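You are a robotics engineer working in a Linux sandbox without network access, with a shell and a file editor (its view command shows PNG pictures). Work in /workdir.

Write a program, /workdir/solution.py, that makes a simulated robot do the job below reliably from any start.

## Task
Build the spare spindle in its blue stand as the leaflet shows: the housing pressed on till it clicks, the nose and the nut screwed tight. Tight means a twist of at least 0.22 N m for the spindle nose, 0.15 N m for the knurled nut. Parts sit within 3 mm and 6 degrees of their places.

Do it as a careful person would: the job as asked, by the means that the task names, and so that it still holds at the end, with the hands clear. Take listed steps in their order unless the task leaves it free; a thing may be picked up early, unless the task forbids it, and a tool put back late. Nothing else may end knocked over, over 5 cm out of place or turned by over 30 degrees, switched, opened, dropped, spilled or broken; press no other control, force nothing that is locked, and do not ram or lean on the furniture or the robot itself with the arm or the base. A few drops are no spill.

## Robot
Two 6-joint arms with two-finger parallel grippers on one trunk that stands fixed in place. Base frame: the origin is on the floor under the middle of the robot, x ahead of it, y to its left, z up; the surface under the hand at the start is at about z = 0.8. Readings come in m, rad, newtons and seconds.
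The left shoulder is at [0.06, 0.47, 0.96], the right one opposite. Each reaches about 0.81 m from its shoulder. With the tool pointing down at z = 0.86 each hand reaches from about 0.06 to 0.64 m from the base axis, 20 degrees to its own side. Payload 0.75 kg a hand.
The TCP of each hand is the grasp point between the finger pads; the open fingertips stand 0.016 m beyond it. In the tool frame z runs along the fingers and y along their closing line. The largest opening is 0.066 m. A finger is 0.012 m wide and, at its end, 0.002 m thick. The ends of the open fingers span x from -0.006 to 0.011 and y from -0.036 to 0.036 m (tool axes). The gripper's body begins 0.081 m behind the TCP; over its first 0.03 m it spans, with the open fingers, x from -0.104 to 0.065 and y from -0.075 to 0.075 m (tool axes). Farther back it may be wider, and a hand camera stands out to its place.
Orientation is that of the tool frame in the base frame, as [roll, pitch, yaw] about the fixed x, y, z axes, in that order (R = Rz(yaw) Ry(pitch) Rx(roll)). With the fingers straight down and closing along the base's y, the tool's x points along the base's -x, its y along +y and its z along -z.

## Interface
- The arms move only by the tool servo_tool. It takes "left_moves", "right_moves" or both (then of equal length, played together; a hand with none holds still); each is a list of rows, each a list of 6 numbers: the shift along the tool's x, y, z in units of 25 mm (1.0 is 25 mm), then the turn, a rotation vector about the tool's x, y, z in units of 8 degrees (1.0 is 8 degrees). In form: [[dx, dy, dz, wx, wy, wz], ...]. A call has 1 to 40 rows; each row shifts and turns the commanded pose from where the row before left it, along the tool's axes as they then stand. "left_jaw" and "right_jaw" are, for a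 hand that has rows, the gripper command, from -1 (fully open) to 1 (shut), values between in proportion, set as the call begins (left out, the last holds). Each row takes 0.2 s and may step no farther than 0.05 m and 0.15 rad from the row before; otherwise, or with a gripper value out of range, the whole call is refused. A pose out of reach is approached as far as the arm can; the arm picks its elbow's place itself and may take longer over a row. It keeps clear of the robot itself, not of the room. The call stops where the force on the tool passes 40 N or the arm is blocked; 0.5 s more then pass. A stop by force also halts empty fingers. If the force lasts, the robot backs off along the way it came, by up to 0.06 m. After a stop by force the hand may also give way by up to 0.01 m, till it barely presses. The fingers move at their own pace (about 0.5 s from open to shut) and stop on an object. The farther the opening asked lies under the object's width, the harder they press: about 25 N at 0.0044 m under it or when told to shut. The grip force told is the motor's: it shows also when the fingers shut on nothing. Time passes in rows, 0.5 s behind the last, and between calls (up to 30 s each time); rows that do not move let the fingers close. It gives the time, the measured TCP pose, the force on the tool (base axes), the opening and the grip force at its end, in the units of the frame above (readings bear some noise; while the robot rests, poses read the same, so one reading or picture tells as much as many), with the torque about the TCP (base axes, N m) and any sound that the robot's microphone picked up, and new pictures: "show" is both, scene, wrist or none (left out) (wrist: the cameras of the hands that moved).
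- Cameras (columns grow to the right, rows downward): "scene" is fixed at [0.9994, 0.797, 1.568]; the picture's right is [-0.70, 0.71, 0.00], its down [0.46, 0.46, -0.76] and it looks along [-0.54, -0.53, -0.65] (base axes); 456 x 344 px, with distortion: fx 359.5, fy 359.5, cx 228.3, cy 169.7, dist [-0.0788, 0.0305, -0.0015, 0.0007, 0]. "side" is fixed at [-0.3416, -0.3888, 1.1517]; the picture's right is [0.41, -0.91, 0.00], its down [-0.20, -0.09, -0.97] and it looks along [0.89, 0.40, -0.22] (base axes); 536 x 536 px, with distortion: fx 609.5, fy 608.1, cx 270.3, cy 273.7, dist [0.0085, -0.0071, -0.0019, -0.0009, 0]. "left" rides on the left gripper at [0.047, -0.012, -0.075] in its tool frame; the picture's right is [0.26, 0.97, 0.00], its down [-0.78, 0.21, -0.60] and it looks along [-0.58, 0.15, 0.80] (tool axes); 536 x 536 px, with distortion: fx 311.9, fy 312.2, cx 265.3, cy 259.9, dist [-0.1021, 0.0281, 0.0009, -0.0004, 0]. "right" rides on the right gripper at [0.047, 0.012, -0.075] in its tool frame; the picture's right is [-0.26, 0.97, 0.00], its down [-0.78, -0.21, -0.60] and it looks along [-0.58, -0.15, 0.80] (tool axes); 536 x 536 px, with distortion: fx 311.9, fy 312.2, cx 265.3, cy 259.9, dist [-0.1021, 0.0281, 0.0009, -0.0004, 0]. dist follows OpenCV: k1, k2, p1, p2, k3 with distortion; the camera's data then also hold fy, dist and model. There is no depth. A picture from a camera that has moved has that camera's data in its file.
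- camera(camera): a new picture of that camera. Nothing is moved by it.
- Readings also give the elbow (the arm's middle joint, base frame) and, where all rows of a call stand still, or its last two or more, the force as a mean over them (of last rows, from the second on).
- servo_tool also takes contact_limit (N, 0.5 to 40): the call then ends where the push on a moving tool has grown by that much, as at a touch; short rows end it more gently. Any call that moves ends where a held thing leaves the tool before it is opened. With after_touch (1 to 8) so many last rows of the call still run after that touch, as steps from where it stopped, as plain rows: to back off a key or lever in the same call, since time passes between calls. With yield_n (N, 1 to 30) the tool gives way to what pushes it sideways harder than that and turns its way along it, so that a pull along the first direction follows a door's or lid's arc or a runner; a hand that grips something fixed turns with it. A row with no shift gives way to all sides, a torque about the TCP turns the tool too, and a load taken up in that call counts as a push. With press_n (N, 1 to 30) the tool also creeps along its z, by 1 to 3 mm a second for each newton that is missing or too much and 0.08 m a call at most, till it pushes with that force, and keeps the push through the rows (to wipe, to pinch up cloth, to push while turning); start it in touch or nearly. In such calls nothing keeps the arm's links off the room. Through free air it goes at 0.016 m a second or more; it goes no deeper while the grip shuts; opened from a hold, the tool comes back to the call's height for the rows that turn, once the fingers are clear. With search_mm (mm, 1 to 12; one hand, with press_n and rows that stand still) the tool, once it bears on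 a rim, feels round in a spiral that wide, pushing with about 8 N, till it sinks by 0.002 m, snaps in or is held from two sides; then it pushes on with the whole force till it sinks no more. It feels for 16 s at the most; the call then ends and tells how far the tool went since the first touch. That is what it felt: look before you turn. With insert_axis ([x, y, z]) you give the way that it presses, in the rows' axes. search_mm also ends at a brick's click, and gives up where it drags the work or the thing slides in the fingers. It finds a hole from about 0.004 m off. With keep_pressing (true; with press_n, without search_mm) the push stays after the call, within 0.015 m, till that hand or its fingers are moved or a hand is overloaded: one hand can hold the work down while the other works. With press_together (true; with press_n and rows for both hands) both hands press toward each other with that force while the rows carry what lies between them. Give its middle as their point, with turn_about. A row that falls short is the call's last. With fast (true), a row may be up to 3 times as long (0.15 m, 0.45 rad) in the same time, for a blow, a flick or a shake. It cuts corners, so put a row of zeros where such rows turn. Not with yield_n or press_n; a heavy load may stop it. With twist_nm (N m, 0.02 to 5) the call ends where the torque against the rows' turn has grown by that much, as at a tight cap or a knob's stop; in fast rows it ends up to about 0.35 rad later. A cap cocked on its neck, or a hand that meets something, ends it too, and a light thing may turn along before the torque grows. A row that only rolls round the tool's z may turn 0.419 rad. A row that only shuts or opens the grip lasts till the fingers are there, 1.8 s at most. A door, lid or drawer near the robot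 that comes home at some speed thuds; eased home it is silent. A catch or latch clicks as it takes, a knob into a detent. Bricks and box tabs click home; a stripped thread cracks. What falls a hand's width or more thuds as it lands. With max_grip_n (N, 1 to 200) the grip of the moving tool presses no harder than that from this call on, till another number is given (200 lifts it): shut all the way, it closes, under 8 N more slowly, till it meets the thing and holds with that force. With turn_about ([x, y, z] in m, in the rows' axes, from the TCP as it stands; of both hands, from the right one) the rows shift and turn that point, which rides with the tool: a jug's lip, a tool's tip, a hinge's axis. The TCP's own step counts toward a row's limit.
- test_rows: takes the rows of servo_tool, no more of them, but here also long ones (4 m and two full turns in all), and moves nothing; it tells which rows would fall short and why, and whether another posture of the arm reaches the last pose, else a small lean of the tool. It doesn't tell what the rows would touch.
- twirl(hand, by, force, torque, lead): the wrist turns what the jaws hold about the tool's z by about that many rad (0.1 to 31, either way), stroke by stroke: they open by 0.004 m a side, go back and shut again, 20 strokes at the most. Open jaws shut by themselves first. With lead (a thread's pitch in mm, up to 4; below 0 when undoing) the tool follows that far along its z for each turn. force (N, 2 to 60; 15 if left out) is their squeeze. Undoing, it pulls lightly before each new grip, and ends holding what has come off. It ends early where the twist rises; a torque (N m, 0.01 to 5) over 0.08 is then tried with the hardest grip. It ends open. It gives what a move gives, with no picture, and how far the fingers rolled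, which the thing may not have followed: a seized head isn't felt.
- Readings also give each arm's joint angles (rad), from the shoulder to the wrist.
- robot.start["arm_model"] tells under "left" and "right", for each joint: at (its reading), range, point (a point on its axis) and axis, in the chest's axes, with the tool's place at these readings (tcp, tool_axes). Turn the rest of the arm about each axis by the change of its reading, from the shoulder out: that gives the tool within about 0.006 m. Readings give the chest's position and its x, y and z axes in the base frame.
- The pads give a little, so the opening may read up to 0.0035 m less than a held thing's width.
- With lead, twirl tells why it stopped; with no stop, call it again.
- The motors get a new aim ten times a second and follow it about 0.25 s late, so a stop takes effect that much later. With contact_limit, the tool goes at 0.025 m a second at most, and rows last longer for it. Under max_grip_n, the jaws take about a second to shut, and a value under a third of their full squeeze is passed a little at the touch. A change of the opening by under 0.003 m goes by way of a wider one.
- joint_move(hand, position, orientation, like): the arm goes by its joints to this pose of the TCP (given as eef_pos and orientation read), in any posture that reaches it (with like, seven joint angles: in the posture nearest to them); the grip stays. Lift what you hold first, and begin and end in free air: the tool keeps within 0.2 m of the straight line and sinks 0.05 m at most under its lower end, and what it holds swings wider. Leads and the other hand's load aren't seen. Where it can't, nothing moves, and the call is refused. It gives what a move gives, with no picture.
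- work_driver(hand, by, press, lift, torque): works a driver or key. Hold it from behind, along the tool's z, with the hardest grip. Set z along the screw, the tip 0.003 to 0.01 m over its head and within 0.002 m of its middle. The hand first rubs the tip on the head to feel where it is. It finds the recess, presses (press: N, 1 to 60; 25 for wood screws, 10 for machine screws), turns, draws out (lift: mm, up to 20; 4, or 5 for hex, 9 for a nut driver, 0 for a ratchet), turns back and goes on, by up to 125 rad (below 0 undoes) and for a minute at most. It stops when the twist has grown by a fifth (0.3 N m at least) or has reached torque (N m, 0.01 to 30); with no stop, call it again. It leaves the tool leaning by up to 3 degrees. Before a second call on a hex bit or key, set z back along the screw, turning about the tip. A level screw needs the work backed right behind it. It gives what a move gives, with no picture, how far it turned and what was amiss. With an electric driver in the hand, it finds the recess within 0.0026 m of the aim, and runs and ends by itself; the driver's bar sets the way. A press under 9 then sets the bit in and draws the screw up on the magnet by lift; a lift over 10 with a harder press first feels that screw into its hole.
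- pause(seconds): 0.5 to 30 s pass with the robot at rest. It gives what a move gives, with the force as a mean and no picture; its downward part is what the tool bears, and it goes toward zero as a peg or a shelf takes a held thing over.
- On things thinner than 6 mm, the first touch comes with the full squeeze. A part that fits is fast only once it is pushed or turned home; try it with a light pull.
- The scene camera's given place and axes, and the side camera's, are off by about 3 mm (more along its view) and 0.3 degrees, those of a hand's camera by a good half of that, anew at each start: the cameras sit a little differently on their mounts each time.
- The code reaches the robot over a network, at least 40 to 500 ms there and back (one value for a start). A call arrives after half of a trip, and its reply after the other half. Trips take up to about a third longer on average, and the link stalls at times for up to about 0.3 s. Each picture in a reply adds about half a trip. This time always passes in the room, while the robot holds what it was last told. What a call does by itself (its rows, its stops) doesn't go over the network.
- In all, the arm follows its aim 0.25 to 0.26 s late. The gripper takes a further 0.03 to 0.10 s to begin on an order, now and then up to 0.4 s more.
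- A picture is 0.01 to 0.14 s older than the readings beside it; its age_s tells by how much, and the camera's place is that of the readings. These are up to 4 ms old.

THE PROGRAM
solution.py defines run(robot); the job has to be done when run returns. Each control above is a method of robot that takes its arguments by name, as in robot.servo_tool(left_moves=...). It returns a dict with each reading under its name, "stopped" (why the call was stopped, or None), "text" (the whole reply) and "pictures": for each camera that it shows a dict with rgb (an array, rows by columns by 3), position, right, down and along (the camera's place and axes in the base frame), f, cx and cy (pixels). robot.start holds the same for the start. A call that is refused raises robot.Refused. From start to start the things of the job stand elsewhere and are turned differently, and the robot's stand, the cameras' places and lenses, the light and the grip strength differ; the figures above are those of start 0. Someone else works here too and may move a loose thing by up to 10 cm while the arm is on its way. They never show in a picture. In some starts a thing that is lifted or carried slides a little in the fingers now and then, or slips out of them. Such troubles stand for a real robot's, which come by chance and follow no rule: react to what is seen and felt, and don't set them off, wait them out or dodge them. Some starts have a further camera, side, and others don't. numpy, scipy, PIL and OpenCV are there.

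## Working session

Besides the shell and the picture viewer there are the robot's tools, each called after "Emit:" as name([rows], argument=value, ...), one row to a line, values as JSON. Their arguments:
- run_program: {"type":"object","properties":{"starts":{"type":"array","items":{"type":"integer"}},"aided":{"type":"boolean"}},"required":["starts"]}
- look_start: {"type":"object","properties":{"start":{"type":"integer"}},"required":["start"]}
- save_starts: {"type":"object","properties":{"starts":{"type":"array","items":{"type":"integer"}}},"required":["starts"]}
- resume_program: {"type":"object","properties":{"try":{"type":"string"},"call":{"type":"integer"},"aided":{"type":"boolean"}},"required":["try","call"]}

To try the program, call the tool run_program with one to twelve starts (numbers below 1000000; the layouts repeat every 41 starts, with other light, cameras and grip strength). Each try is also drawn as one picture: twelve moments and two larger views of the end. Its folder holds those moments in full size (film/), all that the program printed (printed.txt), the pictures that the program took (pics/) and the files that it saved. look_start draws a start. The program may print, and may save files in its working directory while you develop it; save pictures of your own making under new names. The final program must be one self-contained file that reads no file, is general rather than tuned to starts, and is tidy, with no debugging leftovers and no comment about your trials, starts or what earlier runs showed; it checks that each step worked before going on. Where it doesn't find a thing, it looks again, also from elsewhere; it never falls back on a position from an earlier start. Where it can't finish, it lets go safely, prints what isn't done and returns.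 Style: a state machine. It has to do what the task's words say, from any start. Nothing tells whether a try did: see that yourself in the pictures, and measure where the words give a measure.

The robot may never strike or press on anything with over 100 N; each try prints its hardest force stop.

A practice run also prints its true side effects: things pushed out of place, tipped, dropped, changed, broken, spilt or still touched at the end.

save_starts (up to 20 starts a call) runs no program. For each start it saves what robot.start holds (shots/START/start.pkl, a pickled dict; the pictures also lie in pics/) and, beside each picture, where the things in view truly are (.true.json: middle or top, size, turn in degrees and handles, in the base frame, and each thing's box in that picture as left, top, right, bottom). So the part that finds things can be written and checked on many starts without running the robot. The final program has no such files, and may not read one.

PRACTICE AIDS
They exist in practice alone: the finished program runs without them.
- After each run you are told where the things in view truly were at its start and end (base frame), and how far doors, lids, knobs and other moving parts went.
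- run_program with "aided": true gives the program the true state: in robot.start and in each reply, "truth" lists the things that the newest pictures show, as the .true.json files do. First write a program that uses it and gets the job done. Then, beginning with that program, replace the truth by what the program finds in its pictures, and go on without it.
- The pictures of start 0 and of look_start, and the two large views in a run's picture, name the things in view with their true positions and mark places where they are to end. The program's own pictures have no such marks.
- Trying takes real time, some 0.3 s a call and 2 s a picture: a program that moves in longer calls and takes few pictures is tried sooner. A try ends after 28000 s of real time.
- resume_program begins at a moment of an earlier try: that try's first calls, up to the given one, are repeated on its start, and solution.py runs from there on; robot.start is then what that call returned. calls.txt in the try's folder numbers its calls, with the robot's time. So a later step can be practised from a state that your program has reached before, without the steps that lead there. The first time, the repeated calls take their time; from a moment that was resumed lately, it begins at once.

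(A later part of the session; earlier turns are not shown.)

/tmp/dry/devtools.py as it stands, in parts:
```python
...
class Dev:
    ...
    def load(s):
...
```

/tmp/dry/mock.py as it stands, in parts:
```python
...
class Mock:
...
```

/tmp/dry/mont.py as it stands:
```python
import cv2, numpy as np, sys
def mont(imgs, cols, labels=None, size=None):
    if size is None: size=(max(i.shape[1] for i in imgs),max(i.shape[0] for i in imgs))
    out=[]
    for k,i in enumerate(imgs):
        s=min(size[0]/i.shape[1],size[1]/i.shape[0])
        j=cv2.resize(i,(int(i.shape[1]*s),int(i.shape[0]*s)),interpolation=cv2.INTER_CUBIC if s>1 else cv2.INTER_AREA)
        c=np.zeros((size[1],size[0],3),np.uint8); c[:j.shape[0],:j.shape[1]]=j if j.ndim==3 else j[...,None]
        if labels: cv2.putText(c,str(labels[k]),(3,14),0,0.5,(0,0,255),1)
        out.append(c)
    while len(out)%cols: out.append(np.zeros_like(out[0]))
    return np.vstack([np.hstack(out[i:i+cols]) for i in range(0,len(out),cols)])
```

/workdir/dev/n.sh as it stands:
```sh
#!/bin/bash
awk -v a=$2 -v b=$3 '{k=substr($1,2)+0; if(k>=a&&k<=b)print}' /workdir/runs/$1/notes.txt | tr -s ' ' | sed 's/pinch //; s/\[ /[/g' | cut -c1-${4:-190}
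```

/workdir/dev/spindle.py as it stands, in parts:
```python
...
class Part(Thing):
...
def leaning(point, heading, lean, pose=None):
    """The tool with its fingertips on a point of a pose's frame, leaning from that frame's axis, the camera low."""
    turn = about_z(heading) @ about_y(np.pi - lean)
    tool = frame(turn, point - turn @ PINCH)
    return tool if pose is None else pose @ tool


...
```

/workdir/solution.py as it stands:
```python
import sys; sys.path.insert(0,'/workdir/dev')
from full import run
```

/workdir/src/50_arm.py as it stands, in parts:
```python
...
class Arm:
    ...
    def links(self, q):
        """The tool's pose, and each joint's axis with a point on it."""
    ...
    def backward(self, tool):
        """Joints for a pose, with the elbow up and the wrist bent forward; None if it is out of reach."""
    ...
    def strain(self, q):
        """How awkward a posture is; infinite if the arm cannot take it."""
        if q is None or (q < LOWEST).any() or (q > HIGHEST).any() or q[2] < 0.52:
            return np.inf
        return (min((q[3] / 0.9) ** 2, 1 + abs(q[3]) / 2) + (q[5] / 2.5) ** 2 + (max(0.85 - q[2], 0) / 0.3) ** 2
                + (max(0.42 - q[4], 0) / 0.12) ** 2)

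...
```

```bash
cd /workdir; dev/n.sh 049_start106 205 290 170
```

```text
[205] lower [0.2 0. ] 123.4 [-0.1 -0. ] [0. -1. 1.7] True
[206] lower [0.4 0.1] 120.6 [-0.1 -0. ] [0.3 -0.7 0.4] True
[207] lower [0.7 -0.5] 118.2 [-0.1 -0. ] [-0.8 -0.3 1.6] True
[208] #48 insert [0.6 0.2 117.6] tilt [-0.2 0.1] inhand [0.5 0.1 -0.3] lean 35 stand:86/0.71 fan:233/0.75 stand:18/0.76 fan:61/0.68 l:0.69,0.3mm r:0.68,0.0mm
[208] == RELEASE cooling fan t=455 real=409 cpu=62
[211] == CHECK cooling fan t=462 real=414 cpu=62
[212] #49 find_on_spindle<check [-0.4 0.6 117.1] tilt [0.3 0. ] stand:175/0.73 fan:190/0.71 stand:18/0.74 fan:135/0.72 l:0.70,0.6mm r:0.70,0.0mm
[212] PRINT The cooling fan is in place.
[212] == PLAN large bearing t=463 real=416 cpu=62
[212] plan large bearing 1.82 right 42 45
[212] == GRIP large bearing t=463 real=417 cpu=63
[216] #50 take<grip [20.4 -173.9 -0.3] tilt [0.2 -0.1] bearing:349/0.71 r:0.72,0.4mm
[217] step 17.00418494919881 [-0.6 -1.1 -1.2] [1.2 1.3 1.9]
[218] step 8.004184949198807 [1.2 0.1 1.9] [-3.6 -4.4 0.1]
[219] #51 take<grip [20.7 -174.1 -0.4] tilt [0.1 -0.3] bearing:379/0.70 r:0.72,0.2mm
[220] step 3.0 [-2. 0.5 -2.2] [0.8 1.4 1.2]
[221] step 0.3 [1.4 2.3 1.4] [-3. -3.9 0.3]
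[222] gripped right open 30.8 [22.5 -171.8 9.3] F [-1.5 -3.2 1.3]
[222] == LIFT large bearing t=488 real=431 cpu=65
[224] #52 lift [20.6 -173.1 46.9] tilt [0.1 -0.4] inhand [1.4 -0.2 0.3] lean 42 bearing:321/0.77 r:0.73,0.5mm
[224] == ALIGN large bearing t=492 real=436 cpu=65
[228] #53 align [1.6 -8.9 206.5] tilt [0.4 0. ] inhand [1.6 -0.2 0.1] lean 42 guide [0.6 0.3 29. ] [-0.3 0. ] bearing:321/0.71 rotor:128/0.77 stand:34/0.70 bearing:105/0.
[229] glide 14 [0.9 0.6 -0.5] [0. -0.3]
[230] glide 7.5 [-0.3 0.5 -2.1] [-0.3 0.2]
[231] #54 glide_in<align [0.7 -2.1 190.1] tilt [-0.4 0.4] inhand [1.6 -0.2 0.1] lean 42 guide [0.3 0.3 28.9] [-0.2 -0. ] bearing:321/0.74 rotor:98/0.75 stand:31/0.71 bear
[232] glide 3.5 [0.7 -0.1 2.8] [-0.1 0.7]
[233] glide 1.5 [0.4 -0.2 -0.9] [0. 0.6]
[234] glide 0.3 [-0. -0.1 0.2] [0. 0.6]
[234] == INSERT large bearing t=514 real=454 cpu=67
[235] lower [-0.1 -0.1] 185.5 [0. 0.6] [2.8 2.8 4.2] True
[236] lower [0.1 0.4] 185.5 [-0.2 0.3] [5.2 5.9 7.4] True
[238] #55 insert [0.1 0.5 185.4] tilt [-0.2 0.2] inhand [1.5 -0.2 0.3] lean 42 bearing:321/0.73 stand:31/0.66 bearing:108/0.67 r:0.64,0.1mm l:0.68,0.3mm
[239] feel [4.8 2.6 127.5] None
[241] #56 insert [18.5 17.2 125.8] tilt [-6.6 -6.2] inhand [1.8 -0.1 -0.7] lean 42 bearing:80/0.36 stand:32/0.61 bearing:93/0.46 r:0.54,0.3mm l:0.51,0.2mm
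[241] #57 insert [16.8 15.7 128.7] tilt [6.3 7. ] inhand [-0.8 -0.3 -2.2] lean 61 bearing:97/0.79 stand:32/0.62 bearing:104/0.52 r:0.64,0.7mm l:0.53,0.2mm
[241] == RELEASE large bearing t=544 real=505 cpu=69
[244] == CHECK large bearing t=553 real=519 cpu=69
[245] #58 find_on_spindle<check [-0.6 0.7 126.5] tilt [-3. 0.6] bearing:282/0.30 stand:32/0.66 bearing:67/0.48 r:0.43,0.6mm l:0.50,0.2mm
[246] #59 find_on_spindle<check [-0.1 3.2 132.8] tilt [-0.2 2.5] bearing:226/0.53 stand:32/0.62 bearing:98/0.67 r:0.56,1.8mm l:0.57,0.2mm
[246] == PLAN large bearing t=556 real=525 cpu=70
[246] plan large bearing 0.03 left 35 45
[246] == GRIP large bearing t=556 real=525 cpu=70
[247] PRINT GRIP: the right arm was stopped: a pose was out of reach
[247] == RECOVER large bearing t=560 real=533 cpu=72
[250] == PLAN large bearing t=571 real=550 cpu=72
[250] plan large bearing 0.03 left 35 45
[250] == GRIP large bearing t=571 real=550 cpu=73
[255] #60 take<grip [0.8 5.3 132.8] tilt [-0.2 2.5] stand:30/0.65 bearing:253/0.09 l:0.46,0.5mm
[255] PRINT GRIP: the large bearing is not where it was
[255] == RECOVER large bearing t=589 real=562 cpu=74
[255] == CHECK large bearing t=589 real=562 cpu=74
[258] #61 find_on_spindle<check [-0.3 -0.8 127.2] tilt [0.4 -0. ] stand:171/0.68 bearing:150/0.12 stand:190/0.57 bearing:162/0.05 l:0.60,1.1mm r:0.55,0.4mm
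[259] #62 find_on_spindle<check [0.6 1.8 136.4] tilt [0.5 1.2] stand:171/0.69 bearing:155/0.24 stand:190/0.57 bearing:153/0.15 l:0.62,1.3mm r:0.57,0.4mm
[260] #63 find_on_spindle<check [-1.2 1. 141.1] tilt [0.2 0.2] stand:171/0.69 bearing:159/0.28 stand:189/0.58 bearing:160/0.23 l:0.62,1.2mm r:0.59,0.5mm
[261] #64 find_on_spindle<check [0.2 -0. 150.6] tilt [-0.7 -0. ] stand:170/0.69 bearing:163/0.14 stand:188/0.58 bearing:169/0.36 l:0.59,1.2mm r:0.61,0.6mm
[262] #65 find_on_spindle<check [-0.1 1.9 157.1] tilt [1.1 1.5] stand:170/0.69 bearing:163/0.30 stand:188/0.58 bearing:160/0.35 l:0.62,1.2mm r:0.61,0.9mm
[263] #66 find_on_spindle<check [0.5 -1.7 163.1] tilt [-1.2 -0.6] stand:170/0.69 bearing:156/0.19 stand:187/0.57 bearing:171/0.44 l:0.61,1.1mm r:0.62,0.5mm
[264] #67 find_on_spindle<check [-1.9 -1.1 171.4] tilt [-1. -1.4] stand:170/0.69 bearing:203/0.33 stand:187/0.58 bearing:212/0.42 l:0.62,0.8mm r:0.61,0.8mm
[265] #68 find_on_spindle<check [1.1 -1.2 176. ] tilt [-2. -0.5] stand:165/0.70 bearing:207/0.32 stand:187/0.57 bearing:218/0.41 l:0.62,1.2mm r:0.60,0.3mm
[266] #69 find_on_spindle<check [-0.6 -0.2 185.3] tilt [-1.6 0.6] stand:166/0.69 bearing:214/0.29 stand:187/0.59 bearing:220/0.51 l:0.60,1.0mm r:0.63,0.5mm
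[266] == SEARCH large bearing t=611 real=587 cpu=80
[269] #70 sight<look_around<search stand:214/0.73 l:0.72,0.9mm
[271] #71 sight<look_around<search stand:220/0.67 l:0.73,0.8mm
[271] holder large bearing 0.5
[271] == SURVEY large bearing t=628 real=598 cpu=82
[273] #72 sight<sweep<survey stand:175/0.72 l:0.70,0.8mm
[275] #73 sight<sweep<survey stand:140/0.68 l:0.71,1.6mm
[277] #74 sight<sweep<survey stand:15/0.83 l:0.67,1.0mm
[279] #75 sight<sweep<survey l:0.64,0.6mm
[281] #76 sight<sweep<survey stand:103/0.81 l:0.72,0.5mm
[283] #77 sight<sweep<survey stand:224/0.70 l:0.61,0.8mm
[286] #78 sight<sweep<survey stand:179/0.57 r:0.69,1.1mm
[288] #79 sight<sweep<survey stand:183/0.62 r:0.70,1.9mm
[290] #80 sight<sweep<survey stand:5/0.57 r:0.70,1.1mm
```

```bash
cd /workdir/dev; cat calls.py; python calls.py 049_start106 236 244; python - <<'E'
from devtools import *
L=load('/workdir/runs/049_start106/log.pkl',False)
for e in L:
    if e.get('n') in (239,240): print(e['n'],{k:(np.round(v,2).tolist() if 'moves' in k else v) for k,v in e['kw'].items()}); print(e['r']['text'][:1500]); print(e['r']['stopped'])
E
```

```text
from devtools import *
def show(run,a,b):
    L=load(f'/workdir/runs/{run}/log.pkl',False); T=start_truth(int(run.split('start')[1])); S=np.r_[T['spindle build stand']['centre'][:2],0.81]
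    for e in L[a:b+1]:
        r,kw=e['r'],e['kw']; o=f"{e['n']} {r['time_s']:.1f} "
        for h in('left','right'):
            if h+'_moves' in kw: o+=f"{h[0]}{len(kw[h+'_moves'])}r j{kw.get(h+'_jaw',9):.2f} "
        o+=' '.join(f'{k}={v}' for k,v in kw.items() if '_moves' not in k and '_jaw' not in k and k!='show')
        for h in('left','right'):
            p=(np.array(r[h+'_eef_pos'])-S)*1e3
            if np.hypot(*p[:2])<200: o+=f" |{h[0]} {p.round().astype(int)} w{r[h+'_gripper_width']*1e3:.1f} g{r[h+'_grip_force']:.0f} F{np.round(r[h+'_force']).astype(int)} Tz{r[h+'_torque'][2]:.2f}"
        print(o,r.get('heard',''),(r['stopped'] or '')[:70])
if __name__=='__main__': show(sys.argv[1],int(sys.argv[2]),int(sys.argv[3]))
236 515.3 r1r j1.00  |l [-58  82 266] w53.9 g0 F[-1  1  1] Tz-0.03 |r [ -7   5 208] w30.8 g30 F[5 6 7] Tz-0.01  
237 516.2 r1r j1.00  |l [-58  82 266] w53.9 g0 F[-1  2  0] Tz-0.03 |r [ -7   5 208] w30.8 g30 F[2 1 0] Tz0.00  
238 517.0 l1r j-0.64 r1r j1.00  |l [-58  82 266] w53.9 g0 F[-2  0  0] Tz-0.02 |r [ -7   5 208] w30.8 g30 F[0 0 0] Tz0.01  
239 541.8 r3r j1.00 press_n=6 search_mm=3 insert_axis=[0.6707360032802144, 0.020848071914086455, 0.7414031101911762] |l [-57  82 265] w53.9 g0 F[-1  1  0] Tz-0.03 |r [ -5   7 150] w30.7 g30 F[-5 -4  4] Tz0.03 pop 
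240 542.9 r2r j1.00  |l [-57  82 265] w53.9 g0 F[-1  1  0] Tz-0.01 |r [  6  21 149] w30.8 g30 F[-2  0 22] Tz0.04  
241 543.7 l1r j-0.64 r1r j1.00  |l [-57  82 265] w53.9 g0 F[-1  0  1] Tz-0.02 |r [  6  22 148] w30.8 g30 F[-1  1 21] Tz0.00  
242 546.2 r1r j1.00  |l [-57  81 265] w53.9 g0 F[ 0  1 -1] Tz-0.04 |r [ 16  35 143] w30.5 g30 F[ 1  3 20] Tz-0.05  
243 547.6 r3r j-0.44  |l [-57  81 265] w53.9 g0 F[-1  0  0] Tz-0.01 |r [ 15  36 141] w47.6 g1 F[ 0  5 19] Tz-0.06  
244 553.4 r25r j-0.44  |l [-57  81 264] w53.9 g0 F[-1  0  1] Tz-0.04 |r [-13   8 145] w47.6 g1 F[1 9 9] Tz-0.17  
239 {'right_moves': [[0.0, 0.0, 0.0, 0.0, 0.0, 0.0], [0.0, 0.0, 0.0, 0.0, 0.0, 0.0], [0.0, 0.0, 0.0, 0.0, 0.0, 0.0]], 'right_jaw': 1.0, 'press_n': 6, 'search_mm': 3, 'insert_axis': [0.6707360032802144, 0.020848071914086455, 0.7414031101911762]}
time_s: 541.8
left_eef_pos: [0.4376, 0.1216, 1.0749]
left_orientation: [-3.082, 0.817, 2.213]
left_force: [-0.7, 1.0, -0.3]
left_mean force: [-0.91, 0.7, 0.13]
left_torque: [-0.01, -0.02, -0.03]
left_gripper_width: 0.0539
left_grip_force: 0.0
left_joint angles: [0.644, 0.063, 0.0, 1.655, 0.424, 0.686, -0.538]
left_elbow: [0.1212, 0.4207, 1.2539]
right_eef_pos: [0.4903, 0.0473, 0.9601]
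right_orientation: [-3.014, 0.764, -2.14]
right_force: [-4.9, -3.9, 4.1]
right_mean force: [-1.39, 0.25, 4.96]
right_torque: [-0.13, 0.13, 0.03]
right_gripper_width: 0.0307
right_grip_force: 29.9
right_joint angles: [0.892, 0.695, 0.0, 1.042, -0.086, 0.637, -0.012]
right_elbow: [0.2078, -0.2818, 1.1479]
right joints allow a turn about the tool's z of: [2.967, -2.967]
the right tool went since the first touch: [0.0006, 0.0013, -0.0006]
chest position: [-0.0001, -0.0001, 0.9599]
chest axes: [[1.0, 0.0, 0.0001], [0.0, 1.0, 0.0001], [-0.0001, -0.0001, 1.0]]
heard: pop
None
240 {'right_moves': [[0.73, 0.1, 0.9, -0.02, -0.1, -0.02], [0.74, 0.1, 0.89, -0.02, -0.1, -0.02]], 'right_jaw': 1.0}
time_s: 542.9
left_eef_pos: [0.4376, 0.1216, 1.0749]
left_orientation: [-3.082, 0.817, 2.213]
left_force: [-0.9, 0.8, -0.1]
left_torque: [0.0, 0.01, -0.01]
left_gripper_width: 0.0539
left_grip_force: 0.2
left_joint angles: [0.644, 0.063, 0.0, 1.655, 0.424, 0.686, -0.538]
left_elbow: [0.1212, 0.4207, 1.2539]
right_eef_pos: [0.5007, 0.0612, 0.9595]
right_orientation: [-3.002, 0.896, -2.129]
right_force: [-1.7, 0.5, 21.9]
right_torque: [0.15, 0.2, 0.04]
right_gripper_width: 0.0308
right_grip_force: 30.1
right_joint angles: [0.892, 0.71, 0.0, 1.079, -0.103, 0.452, 0.016]
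right_elbow: [0.2095, -0.2843, 1.1466]
right joints allow a turn about the tool's z of: [2.967, -2.967]
chest position: [-0.0004, -0.0, 0.9599]
chest axes: [[1.0, 0.0, 0.0004], [0.0, 1.0, 0.0], [-0.0004, 0.0, 1.0]]
None
```

```bash
cd /workdir; grep -H "feel" runs/04[0-9]*/notes.txt runs/03[0-9]*/notes.txt | grep -v "#" | cut -c1-200 | head -60
```

```text
runs/048_start95/notes.txt:[520] feel [  0.9  -1.2 184.6] stopped in row 3 (right hand): it sank and bears again, or is held from two sides; the commanded pose is now the measured one
runs/048_start95/notes.txt:[526] feel [  0.7   1.6 177.9] stopped in row 3 (right hand): it sank and bears again, or is held from two sides; the commanded pose is now the measured one
runs/049_start106/notes.txt:[239] feel [  4.8   2.6 127.5] None
runs/049_start136/notes.txt:[138] feel [ 2.  -3.2 48.7] stopped in row 3 (right hand): it sank and bears again, or is held from two sides; the commanded pose is now the measured one
runs/049_start44/notes.txt:[111] feel [ 6.7  5.4 48.9] None
```

```bash
cd /workdir/dev; python t70.py 2>&1 | cut -c1-150 | head -90; python - <<'E'
import json,glob
print(json.dumps(json.load(open(sorted(glob.glob('/workdir/shots/0/pics/*.true.json')+glob.glob('/workdir/shots/0/*.true.json'))[0])))[:900])
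E
```

```text
-
    _start95 354 l elbow 0.30 wrist 0.57 tcp 0.73 dq 0.001 lag -0.035 Fz -1  q2 0.88
    start136 363 l elbow 0.29 wrist 0.54 tcp 0.70 dq -0.100 lag -0.058 Fz -3  q2 1.09
    _start95 611 l elbow 0.28 wrist 0.54 tcp 0.72 dq 0.001 lag -0.040 Fz -0  q2 1.16
    start136 364 l elbow 0.29 wrist 0.54 tcp 0.70 dq -0.000 lag -0.057 Fz -2  q2 1.09
    _start95 612 l elbow 0.28 wrist 0.54 tcp 0.72 dq -0.001 lag -0.039 Fz -0  q2 1.16
    _start95 610 l elbow 0.28 wrist 0.54 tcp 0.72 dq 0.000 lag -0.037 Fz 1  q2 1.16
    _start95 609 l elbow 0.28 wrist 0.54 tcp 0.72 dq -0.001 lag -0.037 Fz 1  q2 1.16
    _start95 355 l elbow 0.29 wrist 0.54 tcp 0.70 dq -0.092 lag -0.069 Fz -3  q2 1.09
    _start95 356 l elbow 0.29 wrist 0.54 tcp 0.70 dq -0.001 lag -0.067 Fz -3  q2 1.09
    start136 102 r elbow 0.26 wrist 0.56 tcp 0.70 dq -0.202 lag -0.053 Fz 1  q2 0.70
    _start85 358 l elbow 0.28 wrist 0.58 tcp 0.64 dq -0.002 lag -0.052 Fz 1  q2 0.53
    _start85 393 l elbow 0.28 wrist 0.57 tcp 0.64 dq -0.001 lag -0.043 Fz 2  q2 0.56
    _start95 100 l elbow 0.26 wrist 0.55 tcp 0.68 dq -0.320 lag -0.057 Fz -1  q2 0.99
    _start95 101 l elbow 0.26 wrist 0.55 tcp 0.68 dq -0.001 lag -0.056 Fz -1  q2 0.99
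bearing
    _start44 119 r elbow 0.29 wrist 0.59 tcp 0.72 dq -0.001 lag -0.075 Fz -2  q2 0.62
    _start44 118 r elbow 0.29 wrist 0.59 tcp 0.72 dq -0.001 lag -0.076 Fz -3  q2 0.63
    _start44 158 r elbow 0.27 wrist 0.57 tcp 0.70 dq -0.001 lag -0.089 Fz -2  q2 0.79
    _start44 159 r elbow 0.27 wrist 0.57 tcp 0.70 dq -0.002 lag -0.087 Fz -3  q2 0.79
burr
    _start42 450 r elbow 0.14 wrist 0.42 tcp 0.49 dq -0.106 lag -0.047 Fz -3  q2 1.71
    _start42 451 r elbow 0.14 wrist 0.42 tcp 0.49 dq -0.002 lag -0.045 Fz -2  q2 1.71
    _start63 457 r elbow 0.14 wrist 0.41 tcp 0.49 dq -0.001 lag -0.057 Fz -2  q2 1.72
    _start63 456 r elbow 0.14 wrist 0.41 tcp 0.49 dq -0.104 lag -0.058 Fz -2  q2 1.72
collet
    start136 414 r elbow 0.25 wrist 0.55 tcp 0.54 dq -0.053 lag -0.074 Fz -2  q2 1.00
    start136 415 r elbow 0.25 wrist 0.55 tcp 0.54 dq -0.001 lag -0.073 Fz -3  q2 0.99
    _start95 408 r elbow 0.25 wrist 0.54 tcp 0.55 dq 0.001 lag -0.074 Fz -3  q2 1.07
    _start95 407 r elbow 0.25 wrist 0.54 tcp 0.55 dq -0.050 lag -0.073 Fz -2  q2 1.07
cover
    _start92 37 r elbow 0.28 wrist 0.58 tcp 0.69 dq -0.000 lag -0.072 Fz -3  q2 0.75
    _start92 36 r elbow 0.28 wrist 0.58 tcp 0.69 dq -0.036 lag -0.073 Fz -4  q2 0.75
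    start133 36 r elbow 0.28 wrist 0.58 tcp 0.69 dq -0.036 lag -0.072 Fz -4  q2 0.77
    start133 37 r elbow 0.28 wrist 0.58 tcp 0.69 dq -0.001 lag -0.071 Fz -4  q2 0.77
fan
    _start42 190 r elbow 0.27 wrist 0.55 tcp 0.68 dq -0.059 lag -0.069 Fz -3  q2 1.02
    _start42 191 r elbow 0.27 wrist 0.55 tcp 0.68 dq -0.002 lag -0.067 Fz -3  q2 1.03
    _start95 198 r elbow 0.26 wrist 0.55 tcp 0.66 dq -0.061 lag -0.054 Fz -2  q2 1.01
    _start95 199 r elbow 0.26 wrist 0.55 tcp 0.66 dq -0.002 lag -0.052 Fz -2  q2 1.01
housing
    start133 140 r elbow 0.27 wrist 0.57 tcp 0.70 dq -0.004 lag -0.097 Fz -8  q2 0.82
    start133 141 r elbow 0.27 wrist 0.57 tcp 0.70 dq -0.002 lag -0.095 Fz -7  q2 0.83
    start133 144 r elbow 0.27 wrist 0.57 tcp 0.68 dq 0.000 lag -0.085 Fz -8  q2 0.76
    start133 143 r elbow 0.27 wrist 0.57 tcp 0.68 dq -0.005 lag -0.085 Fz -7  q2 0.77
    start133 142 r elbow 0.27 wrist 0.57 tcp 0.68 dq -0.002 lag nan Fz -3 BLOCKED q2 0.85
    start133 146 r elbow 0.28 wrist 0.58 tcp 0.67 dq 0.058 lag -0.036 Fz -5  q2 0.45
    start133 147 r elbow 0.28 wrist 0.58 tcp 0.67 dq -0.001 lag -0.035 Fz -5  q2 0.46
    start133 151 r elbow 0.29 wrist 0.59 tcp 0.64 dq 0.003 lag nan Fz -4 BLOCKED q2 0.31
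    start133 148 r elbow 0.28 wrist 0.58 tcp 0.66 dq -0.002 lag nan Fz -6 BLOCKED q2 0.57
    start133 145 r elbow 0.27 wrist 0.57 tcp 0.67 dq -0.003 lag nan Fz -5 BLOCKED q2 0.69
    start133 152 r elbow 0.28 wrist 0.58 tcp 0.63 dq -0.108 lag -0.079 Fz -3  q2 0.49
    start127 154 r elbow 0.26 wrist 0.55 tcp 0.67 dq 0.002 lag -0.076 Fz -7  q2 0.94
    start127 153 r elbow 0.26 wrist 0.55 tcp 0.67 dq -0.024 lag -0.074 Fz -7  q2 0.94
    start127 157 r elbow 0.26 wrist 0.56 tcp 0.64 dq 0.000 lag -0.073 Fz -6  q2 0.87
nose
    _start85 272 r elbow 0.28 wrist 0.57 tcp 0.63 dq 0.000 lag -0.048 Fz -4  q2 0.84
    _start85 271 r elbow 0.28 wrist 0.57 tcp 0.63 dq -0.067 lag -0.048 Fz -3  q2 0.84
    _start82 270 r elbow 0.17 wrist 0.42 tcp 0.52 dq -0.001 lag -0.045 Fz -5  q2 1.75
    _start82 269 r elbow 0.17 wrist 0.42 tcp 0.52 dq -0.078 lag -0.046 Fz -4  q2 1.75
nut
    _start42 482 l elbow 0.17 wrist 0.42 tcp 0.51 dq -0.087 lag -0.062 Fz -3  q2 1.75
    _start42 483 l elbow 0.17 wrist 0.42 tcp 0.51 dq -0.001 lag -0.061 Fz -4  q2 1.75
    _start95 477 r elbow 0.14 wrist 0.38 tcp 0.45 dq -0.000 lag -0.060 Fz -4  q2 1.94
    _start95 476 r elbow 0.14 wrist 0.38 tcp 0.45 dq -0.090 lag -0.060 Fz -4  q2 1.94
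ring
    _start63 392 l elbow 0.27 wrist 0.56 tcp 0.67 dq -0.060 lag -0.065 Fz -4  q2 0.90
    _start63 393 l elbow 0.27 wrist 0.56 tcp 0.67 dq -0.003 lag -0.062 Fz -3  q2 0.90
    _start63 37 r elbow 0.27 wrist 0.56 tcp 0.61 dq -0.000 lag -0.052 Fz -2  q2 0.86
    _start63 36 r elbow 0.27 wrist 0.56 tcp 0.61 dq -0.049 lag -0.053 Fz -2  q2 0.87
rotor
    _start95 114 r elbow 0.27 wrist 0.57 tcp 0.70 dq 0.000 lag -0.075 Fz -5  q2 0.75
    _start95 113 r elbow 0.27 wrist 0.57 tcp 0.70 dq -0.034 lag -0.075 Fz -6  q2 0.75
    start136 112 r elbow 0.27 wrist 0.57 tcp 0.70 dq 0.001 lag -0.063 Fz -6  q2 0.76
    start136 111 r elbow 0.27 wrist 0.57 tcp 0.70 dq -0.042 lag -0.062 Fz -7  q2 0.76
    start136 113 r elbow 0.26 wrist 0.56 tcp 0.68 dq -0.017 lag nan Fz -4 BLOCKED q2 0.79
    start136 116 r elbow 0.27 wrist 0.57 tcp 0.67 dq -0.000 lag nan Fz -5 BLOCKED q2 0.54
    start136 117 r elbow 0.27 wrist 0.57 tcp 0.66 dq -0.016 lag -0.069 Fz -2  q2 0.57
    start136 119 r elbow 0.27 wrist 0.55 tcp 0.65 dq 0.057 lag -0.037 Fz -1  q2 0.35
    start136 120 r elbow 0.27 wrist 0.55 tcp 0.65 dq -0.001 lag -0.036 Fz -2  q2 0.35
    _start85 106 l elbow 0.22 wrist 0.51 tcp 0.60 dq -0.000 lag -0.070 Fz -6  q2 1.17
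    _start85 105 l elbow 0.22 wrist 0.51 tcp 0.60 dq -0.054 lag -0.070 Fz -6  q2 1.18
    start127 108 l elbow 0.21 wrist 0.51 tcp 0.54 dq -0.055 lag -0.067 Fz -6  q2 1.21
    start127 109 l elbow 0.21 wrist 0.51 tcp 0.54 dq -0.002 lag -0.065 Fz -5  q2 1.21
    start106 109 l elbow 0.19 wrist 0.48 tcp 0.55 dq 0.000 lag -0.064 Fz -6  q2 1.33
{"time_s": 0.0, "things": [{"name": "rear cover", "centre": [0.349, 0.209, 0.823], "size": [0.052, 0.052, 0.026], "yaw": -38.0, "tilt": 0, "foot_top_z": [0.81, 0.836], "box": [352, 158, 406, 210]}, {"name": "small bearing", "centre": [0.26, -0.135, 0.811], "size": [0.026, 0.026, 0.012], "yaw": -45.0, "tilt": 30, "foot_top_z": [0.797, 0.826], "box": [8, -17, 52, 20]}, {"name": "rotor", "centre": [0.475, 0.215, 0.89], "size": [0.029, 0.029, 0.156], "yaw": -90.0, "tilt": 0, "foot_top_z": [0.812, 0.968], "box": [330, 275, 371, 375]}, {"name": "cooling fan", "centre": [0.248, 0.063, 0.805], "size": [0.038, 0.038, 0.01], "yaw": 162.0, "tilt": 0, "foot_top_z": [0.8, 0.81], "box": [246, 12, 291, 63]}, {"name": "large bearing", "centre": [0.347, -0.319, 0.806], "size": [0.032, 0.032, 0.013], "yaw": 153.0, "tilt": 0, "foot_top_z": [0.8, 0.813]}, {"name": "dust ring", "centre": [0.425, -0.192, 0.81
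```

```bash
cd /workdir/dev; cat t65.py; cat replay.py; ls ../runs/049_start106/ck | grep -E "^2[23]"; python t65.py 049_start106 224 ALIGN 1 227 238
```

```text
from replay import *
run,n0,side,a0,a1=sys.argv[1],int(sys.argv[2]),int(sys.argv[4]),int(sys.argv[5]),int(sys.argv[6])
T=Cell.take; F=Cell.follow
def follow(s,paths,*a,**k):
    if a0<=s.robot.n+1<=a1:
        for arm,p in paths.items(): print('   follow',len(p),'to',p[-1],'band',*(arm.band(arm.q)*1e3).round(), 'via',p[0] if len(p)>1 else '')
    return F(s,paths,*a,**k)
Cell.follow=follow
def take(s,r):
    T(s,r); n=s.robot.n; a=s.arms[side]
    if a0<=n<=a1: print(n,'q',a.q,'lag',(a.lag()*1e3).round(),'band',*(a.band(a.q)*1e3).round(),'pinch',(apply(a.tool,PINCH)*1e3).round(1),'aim-tool',(twist_between(a.forward(a.q),a.aim)*[1e3,1e3,1e3,57,57,57]).round(1),a.force.round(),(r['stopped'] or '')[:50])
    if n>a1: raise SystemExit
    return r
Cell.take=take
np.set_printoptions(linewidth=250)
j=open_ck(run,n0,sys.argv[3]); st=State[sys.argv[3]]
while True: st=j.step(st)
from devtools import *
import glob
class Replay:
    class Refused(Exception): pass
    def __init__(s,L,n,hook=None): s.L={e['n']:e for e in L}; s.n=n; s.hook=hook; s.last=s.L[n]['r']; s.start=L[0]['r']
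    def servo_tool(s,**kw):
        s.n+=1; e=s.L[s.n]
        dev=max([np.abs(np.array(kw[k])-np.array(e['kw'][k])).max() if k in e['kw'] and len(kw[k])==len(e['kw'][k]) else 99 for k in kw if '_moves' in k])
        if s.hook: s.hook(s.n,kw,dev)
        s.last=e['r']; return e['r']
def open_ck(run,n,state,hook=None):
    j,name,n0=pickle.load(open(sorted(glob.glob(f'/workdir/runs/{run}/ck/{n}_*_{state}.pkl'))[0],'rb'))
    j.cell.robot=Replay(load(f'/workdir/runs/{run}/log.pkl'),n,hook)
    return j
222_487.7_LIFT.pkl
224_492.3_ALIGN.pkl
234_513.6_INSERT.pkl
   follow 1 to [-0.64  0.06  1.67 -0.44  0.69  0.56] band [-10. -28. -13.   3.  -7. -12.] [ -3. -12.   1.   5.   7.  -9.] via 
227 q [ 0.88  0.66  0.83 -0.06  0.92 -0.04] lag [ -5. -14. -12.  12.  -9. -14.] band [ -4. -54. -34.   7.  -7. -12.] [ -1. -10. -13.  14.   3.  -7.] pinch [  2.2  -7.9 214.9] aim-tool [ 1.9  0.2 15.6  1.6 -1.1  0.4] [ 0. -1.  1.] 
228 q [ 0.88  0.66  0.83 -0.06  0.92 -0.04] lag [ -5. -14. -13.  12.  -8. -14.] band [ -4. -54. -34.   7.  -7. -12.] [ -1. -10. -13.  14.   3.  -7.] pinch [  2.1  -7.8 214.6] aim-tool [ 2.   0.1 15.9  1.6 -1.1  0.4] [-0. -0.  1.] 
229 q [ 0.88  0.67  0.84 -0.06  0.88 -0.04] lag [  0. -16.  -4.  -1. -10.  -0.] band [ -4. -55. -34.   7.  -7. -12.] [ -1. -10. -13.  14.   3.  -7.] pinch [  3.3  -3.5 207.6] aim-tool [ 0.4  0.5 13.6  1.3 -1.1  0. ] [0. 1. 3.] 
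230 q [ 0.89  0.67  0.86 -0.08  0.86 -0.03] lag [ -3. -16. -10.   8.  -2.  -4.] band [ -4. -58. -28.   1. -10.  -7.] [ -0. -15.  -5.   8.   2.  -2.] pinch [  1.1  -1.  199.5] aim-tool [ 0.9 -0.1 15.2  1.4 -0.8  0. ] [-1. -1.  1.] 
231 q [ 0.89  0.67  0.87 -0.08  0.86 -0.03] lag [ -3. -16. -12.   8.  -1.  -5.] band [ -6. -59. -31.   7.  -3.  -9.] [ -3. -15. -10.  12.   6.  -4.] pinch [  1.1  -1.  199.1] aim-tool [ 0.9 -0.1 15.6  1.4 -0.8  0. ] [-2. -0. -0.] 
232 q [ 0.89  0.68  0.83 -0.08  0.89 -0.03] lag [ -2. -13. -28.   7.   5.  -5.] band [ -6. -59. -31.   7.  -3.  -9.] [ -3. -15. -10.  12.   6.  -4.] pinch [  1.7  -0.1 200.5] aim-tool [ 1.1  1.5 20.1  1.7 -1.1  0.1] [-5. -8. -3.] 
233 q [ 0.89  0.68  0.86 -0.08  0.87 -0.02] lag [  1. -26. -11.   2.   1.  -2.] band [ -5. -57. -29.   7.  -4.  -9.] [ -2. -13.  -8.  12.   5.  -4.] pinch [  1.1   0.6 194.7] aim-tool [-0.8  0.  22.2  1.6 -1.3  0.1] [5. 6. 6.] 
234 q [ 0.89  0.68  0.86 -0.08  0.87 -0.02] lag [  0. -25. -11.   4.  -0.  -5.] band [ -4. -57. -31.   4.   0.  -7.] [ -0. -13. -11.  10.   8.  -2.] pinch [  0.4   1.2 194.7] aim-tool [-0.7  0.2 21.3  1.6 -1.2  0.2] [3. 3. 4.] 
235 q [ 0.9   0.68  0.86 -0.08  0.87 -0.02] lag [ -0. -29.  -4.   8.  -7.  -6.] band [ -4. -57. -31.   4.  -0.  -9.] [ -0. -13. -11.  10.   8.  -4.] pinch [  0.3   1.2 194.7] aim-tool [-1.1  0.2 22.1  1.9 -1.2  0.3] [3. 3. 4.] 
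236 q [ 0.9   0.68  0.87 -0.08  0.86 -0.02] lag [ -2. -26.  -7.   8.   0.  -7.] band [ -4. -57. -31.   4.  -0.  -9.] [ -0. -13. -11.  10.   8.  -4.] pinch [  0.5   1.7 194.6] aim-tool [-0.5 -0.7 20.6  1.6 -1.   0.2] [5. 6. 7.] 
237 q [ 0.9   0.67  0.87 -0.08  0.85 -0.01] lag [ -2. -33. -24.   7.   8.  -7.] band [ -4. -57. -31.   4.  -0.  -9.] [ -0. -13. -11.  10.   8.  -4.] pinch [  0.5   1.7 194.7] aim-tool [-0.1 -0.6 31.6  2.3 -1.7  0.2] [2. 1. 0.] 
238 q [ 0.9   0.68  0.87 -0.08  0.86 -0.02] lag [ -2. -34. -22.   7.   4.  -7.] band [ -4. -57. -31.   4.  -0.  -9.] [ -0. -13. -11.  10.   8.  -4.] pinch [  0.4   1.5 194.7] aim-tool [-0.  -0.4 31.6  2.4 -1.7  0.2] [ 0.  0. -0.] 
```

```bash
cd /workdir/dev; cat ed.py; cat mock.py | head -40; cat > t71.py <<'E'
from mock import *
r=Mock(0); arms=[Arm(s,r.start) for s in('left','right')]
M={"rotor":.24,"motor housing":.33,"spindle nose":.1,"rear cover":.07}
def load(a,q,m):
    tool,_,piv=a.links(q); h=lambda p:np.hypot(*(p-a.shoulder)[:2])
    return 0.815*h(piv[2])+0.774*h(piv[3])+(0.388+m)*h(tool[:3,3])
a=arms[0]
for name in('rear cover','small bearing','rotor','motor housing','cooling fan','spindle nose','long trimming burr','knurled nut'):
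    p=Part(name); print(name)
    for R in(0.585,0.62,0.65,0.67,0.69,0.71,0.735):
        o=f'  {R:.3f}: '
        for lean in(30,40,50,60,75):
            qs=[a.backward(leaning(np.array([0.06+R,0.47,0.81+z+p.grip]),0,lean*DEG)) for z in(p.landing,p.entry+0.03)]
            o+=f' | {lean}: '+('    --    ' if any(q is None for q in qs) else f'{min(q[2] for q in qs):.2f} {max(load(a,q,M.get(name,.02)) for q in qs):.2f} {max(a.strain(q) for q in qs):.1f}')
        print(o)
E
python t71.py
```

```text
def sub(f,a,b,n=1):
    f=f if '/' in f else [g for g in __import__('glob').glob('/workdir/src/'+f+'*')][0]
    s=open(f).read(); assert a in s,(f,a); assert n!=1 or s.count(a)==1,('many',f,a); open(f,'w').write(s.replace(a,b))
"""kinematic stand-in for the robot, to catch crashes before a real run"""
from devtools import *
import tempfile
class Refused(Exception): pass
class Mock:
    Refused=Refused
    def __init__(s,start):
        s.start=pickle.load(open(f'/workdir/shots/{start}/start.pkl','rb')); s.arms={h:Arm(h,s.start) for h in('left','right')}; s.t=0
        for a in s.arms.values(): a.aim=a.forward(a.q)
        s.mount={h:inverse(a.aim)@camera_pose(s.start['pictures'][h]) for h,a in s.arms.items()}
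    def reply(s,cams=()):
        r=dict(stopped=None,text='',time_s=s.t,pictures={})
        for h,a in s.arms.items():
            T=a.forward(a.q); j=np.zeros(7); j[[0,1,3,4,5,6]]=a.q*np.array([-a.sign,1,1,-a.sign,1,-a.sign])
            r.update({h+'_eef_pos':T[:3,3],h+'_orientation':Rotation.from_matrix(T[:3,:3]).as_euler('xyz'),h+'_joint angles':j,h+'_gripper_width':a.jaw,h+'_force':np.zeros(3),h+'_torque':np.zeros(3),h+'_grip_force':0})
            if h in cams:
                C=T@s.mount[h]; r['pictures'][h]={**s.start['pictures'][h],'position':C[:3,3],'right':C[:3,0],'down':C[:3,1],'along':C[:3,2]}
                if s.t>1.5: r['pictures'][h]['rgb']=np.zeros((536,536,3),np.uint8)
        return r
    def servo_tool(s,show=None,**kw):
        for h,a in s.arms.items():
            rows=kw.get(h+'_moves',[]); assert len(rows)<=40
            for r in rows:
                assert np.linalg.norm(r[:3])<=2 and np.linalg.norm(r[3:])*8*DEG<=0.15,r
                a.aim=a.aim@frame(rotation(np.array(r[3:])*8*DEG),np.array(r[:3])*0.025); a.cmd=a.nearest(a.aim,getattr(a,'cmd',a.q)); lo,hi=a.band(a.q); a.q=np.clip(a.q,a.cmd-hi,a.cmd-lo)
            if h+'_jaw' in kw: a.jaw=(1-kw[h+'_jaw'])/2*0.066
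        s.t+=0.7+0.2*max(len(kw.get(h+'_moves',[])) for h in s.arms)
        return s.reply([h for h in s.arms if h+'_moves' in kw] if show else ())
    def pause(s,seconds): s.t+=seconds; return s.reply()
    def camera(s,camera): return {}
if __name__=='__main__':
    import runpy
    d=f'/tmp/mock_start{sys.argv[1]}'; os.makedirs(d,exist_ok=True); os.chdir(d); Dev.save=lambda *a:None
    runpy.run_path('/workdir/solution.py')['run'](Mock(int(sys.argv[1])))
rear cover
  0.585:  | 30: 1.43 0.81 0.0 | 40: 1.62 0.78 1.8 | 50: 1.77 0.76 inf | 60: 1.88 0.74 inf | 75: 1.97 0.74 inf
  0.620:  | 30: 1.22 0.88 0.0 | 40: 1.43 0.84 0.4 | 50: 1.60 0.81 inf | 60: 1.73 0.80 inf | 75: 1.82 0.79 inf
  0.650:  | 30: 1.00 0.93 0.0 | 40: 1.25 0.89 0.0 | 50: 1.44 0.86 inf | 60: 1.58 0.85 inf | 75: 1.68 0.84 inf
  0.670:  | 30: 0.81 0.97 0.0 | 40: 1.12 0.93 0.0 | 50: 1.32 0.90 inf | 60: 1.47 0.88 inf | 75: 1.58 0.87 inf
  0.690:  | 30: 0.54 1.00 1.1 | 40: 0.96 0.96 0.0 | 50: 1.19 0.93 2.3 | 60: 1.35 0.91 inf | 75: 1.47 0.90 inf
  0.710:  | 30:     --     | 40: 0.76 1.00 0.1 | 50: 1.05 0.97 0.9 | 60: 1.23 0.94 inf | 75: 1.36 0.93 inf
  0.735:  | 30:     --     | 40:     --     | 50: 0.82 1.01 0.0 | 60: 1.05 0.99 inf | 75: 1.20 0.97 inf
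small bearing
  0.585:  | 30: 1.41 0.78 0.0 | 40: 1.60 0.75 1.0 | 50: 1.76 0.72 inf | 60: 1.88 0.70 inf | 75: 1.98 0.70 inf
  0.620:  | 30: 1.20 0.84 0.0 | 40: 1.42 0.81 0.1 | 50: 1.59 0.78 inf | 60: 1.72 0.76 inf | 75: 1.83 0.76 inf
  0.650:  | 30: 0.97 0.89 0.0 | 40: 1.24 0.86 0.0 | 50: 1.43 0.83 inf | 60: 1.57 0.81 inf | 75: 1.69 0.80 inf
  0.670:  | 30: 0.78 0.93 0.1 | 40: 1.10 0.89 0.0 | 50: 1.31 0.86 3.0 | 60: 1.46 0.84 inf | 75: 1.59 0.83 inf
  0.690:  | 30: 0.48 0.97 inf | 40: 0.93 0.93 0.0 | 50: 1.18 0.89 1.5 | 60: 1.35 0.87 inf | 75: 1.48 0.86 inf
  0.710:  | 30:     --     | 40: 0.72 0.96 0.2 | 50: 1.03 0.93 0.4 | 60: 1.22 0.91 inf | 75: 1.37 0.89 inf
  0.735:  | 30:     --     | 40:     --     | 50: 0.80 0.97 0.0 | 60: 1.04 0.95 inf | 75: 1.21 0.93 inf
rotor
  0.585:  | 30: 1.29 0.90 0.0 | 40: 1.50 0.86 0.0 | 50: 1.68 0.83 inf | 60: 1.82 0.81 inf | 75: 1.97 0.81 inf
  0.620:  | 30: 1.06 0.97 0.0 | 40: 1.31 0.93 0.0 | 50: 1.51 0.90 inf | 60: 1.66 0.88 inf | 75: 1.82 0.87 inf
  0.650:  | 30: 0.80 1.03 0.0 | 40: 1.12 0.99 0.0 | 50: 1.34 0.96 1.9 | 60: 1.51 0.94 inf | 75: 1.67 0.93 inf
  0.670:  | 30: 0.53 1.08 1.1 | 40: 0.97 1.03 0.0 | 50: 1.22 1.00 0.9 | 60: 1.40 0.97 inf | 75: 1.57 0.96 inf
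  0.690:  | 30:     --     | 40: 0.78 1.07 0.1 | 50: 1.08 1.04 0.2 | 60: 1.28 1.01 inf | 75: 1.47 1.00 inf
  0.710:  | 30:     --     | 40: 0.49 1.11 inf | 50: 0.92 1.08 0.0 | 60: 1.15 1.05 inf | 75: 1.35 1.03 inf
  0.735:  | 30:     --     | 40:     --     | 50: 0.64 1.12 0.5 | 60: 0.96 1.10 3.3 | 75: 1.19 1.08 inf
motor housing
  0.585:  | 30: 0.90 0.95 0.0 | 40: 1.20 0.91 0.0 | 50: 1.43 0.88 inf | 60: 1.61 0.86 inf | 75: 1.82 0.86 inf
  0.620:  | 30: 0.51 1.03 inf | 40: 0.97 0.98 0.0 | 50: 1.24 0.95 inf | 60: 1.45 0.93 inf | 75: 1.67 0.93 inf
  0.650:  | 30:     --     | 40: 0.70 1.05 0.3 | 50: 1.05 1.02 1.9 | 60: 1.29 0.99 inf | 75: 1.53 0.98 inf
  0.670:  | 30:     --     | 40: 0.32 1.10 inf | 50: 0.90 1.06 0.9 | 60: 1.17 1.03 inf | 75: 1.42 1.02 inf
  0.690:  | 30:     --     | 40:     --     | 50: 0.70 1.10 0.3 | 60: 1.03 1.07 inf | 75: 1.31 1.06 inf
  0.710:  | 30:     --     | 40:     --     | 50: 0.31 1.15 inf | 60: 0.87 1.11 inf | 75: 1.19 1.10 inf
  0.735:  | 30:     --     | 40:     --     | 50:     --     | 60: 0.57 1.16 3.3 | 75: 1.01 1.14 inf
cooling fan
  0.585:  | 30: 1.09 0.77 0.0 | 40: 1.34 0.72 0.0 | 50: 1.55 0.69 inf | 60: 1.71 0.67 inf | 75: 1.89 0.67 inf
  0.620:  | 30: 0.81 0.83 0.0 | 40: 1.14 0.79 0.0 | 50: 1.37 0.76 1.9 | 60: 1.55 0.74 inf | 75: 1.74 0.73 inf
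  0.650:  | 30: 0.34 0.90 inf | 40: 0.91 0.84 0.0 | 50: 1.19 0.81 0.6 | 60: 1.40 0.79 inf | 75: 1.60 0.77 inf
  0.670:  | 30:     --     | 40: 0.72 0.88 0.2 | 50: 1.06 0.85 0.1 | 60: 1.28 0.82 inf | 75: 1.50 0.81 inf
  0.690:  | 30:     --     | 40: 0.36 0.93 inf | 50: 0.90 0.88 0.0 | 60: 1.16 0.86 inf | 75: 1.39 0.84 inf
  0.710:  | 30:     --     | 40:     --     | 50: 0.69 0.92 0.3 | 60: 1.01 0.89 inf | 75: 1.27 0.87 inf
  0.735:  | 30:     --     | 40:     --     | 50:     --     | 60: 0.78 0.93 1.6 | 75: 1.11 0.91 inf
spindle nose
  0.585:  | 30: 1.07 0.81 0.0 | 40: 1.33 0.77 0.0 | 50: 1.53 0.74 inf | 60: 1.70 0.72 inf | 75: 1.89 0.71 inf
  0.620:  | 30: 0.79 0.88 0.0 | 40: 1.12 0.84 0.0 | 50: 1.36 0.80 1.7 | 60: 1.54 0.78 inf | 75: 1.74 0.77 inf
  0.650:  | 30:     --     | 40: 0.89 0.89 0.0 | 50: 1.18 0.86 0.6 | 60: 1.39 0.84 inf | 75: 1.60 0.83 inf
  0.670:  | 30:     --     | 40: 0.69 0.93 0.3 | 50: 1.04 0.90 0.1 | 60: 1.27 0.87 inf | 75: 1.49 0.86 inf
  0.690:  | 30:     --     | 40: 0.21 0.99 inf | 50: 0.88 0.94 0.0 | 60: 1.14 0.91 inf | 75: 1.38 0.89 inf
  0.710:  | 30:     --     | 40:     --     | 50: 0.66 0.97 0.4 | 60: 1.00 0.95 inf | 75: 1.27 0.93 inf
  0.735:  | 30:     --     | 40:     --     | 50:     --     | 60: 0.76 0.99 1.5 | 75: 1.10 0.97 inf
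long trimming burr
  0.585:  | 30: 0.91 0.76 0.0 | 40: 1.21 0.71 0.0 | 50: 1.43 0.67 0.0 | 60: 1.62 0.64 inf | 75: 1.82 0.63 inf
  0.620:  | 30: 0.52 0.84 1.2 | 40: 0.98 0.78 0.0 | 50: 1.25 0.74 0.0 | 60: 1.45 0.71 2.8 | 75: 1.67 0.69 inf
  0.650:  | 30:     --     | 40: 0.70 0.84 0.2 | 50: 1.06 0.79 0.0 | 60: 1.29 0.76 1.5 | 75: 1.53 0.74 inf
  0.670:  | 30:     --     | 40: 0.34 0.90 inf | 50: 0.90 0.83 0.0 | 60: 1.17 0.80 0.7 | 75: 1.43 0.78 inf
  0.690:  | 30:     --     | 40:     --     | 50: 0.71 0.88 0.2 | 60: 1.03 0.84 0.2 | 75: 1.31 0.82 inf
  0.710:  | 30:     --     | 40:     --     | 50: 0.33 0.93 inf | 60: 0.87 0.88 0.0 | 75: 1.19 0.85 inf
  0.735:  | 30:     --     | 40:     --     | 50:     --     | 60: 0.58 0.93 0.8 | 75: 1.01 0.90 inf
knurled nut
  0.585:  | 30: 0.90 0.76 0.0 | 40: 1.20 0.71 0.0 | 50: 1.43 0.67 0.1 | 60: 1.61 0.65 inf | 75: 1.82 0.64 inf
  0.620:  | 30: 0.50 0.84 inf | 40: 0.97 0.78 0.0 | 50: 1.24 0.74 0.0 | 60: 1.45 0.71 inf | 75: 1.67 0.70 inf
  0.650:  | 30:     --     | 40: 0.69 0.84 0.3 | 50: 1.05 0.80 0.0 | 60: 1.29 0.77 inf | 75: 1.53 0.75 inf
  0.670:  | 30:     --     | 40: 0.29 0.90 inf | 50: 0.90 0.83 0.0 | 60: 1.17 0.81 2.2 | 75: 1.42 0.79 inf
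  0.690:  | 30:     --     | 40:     --     | 50: 0.69 0.88 0.3 | 60: 1.03 0.84 1.1 | 75: 1.31 0.82 inf
  0.710:  | 30:     --     | 40:     --     | 50: 0.28 0.93 inf | 60: 0.86 0.88 0.3 | 75: 1.19 0.86 inf
  0.735:  | 30:     --     | 40:     --     | 50:     --     | 60: 0.56 0.93 0.9 | 75: 1.01 0.90 inf
```

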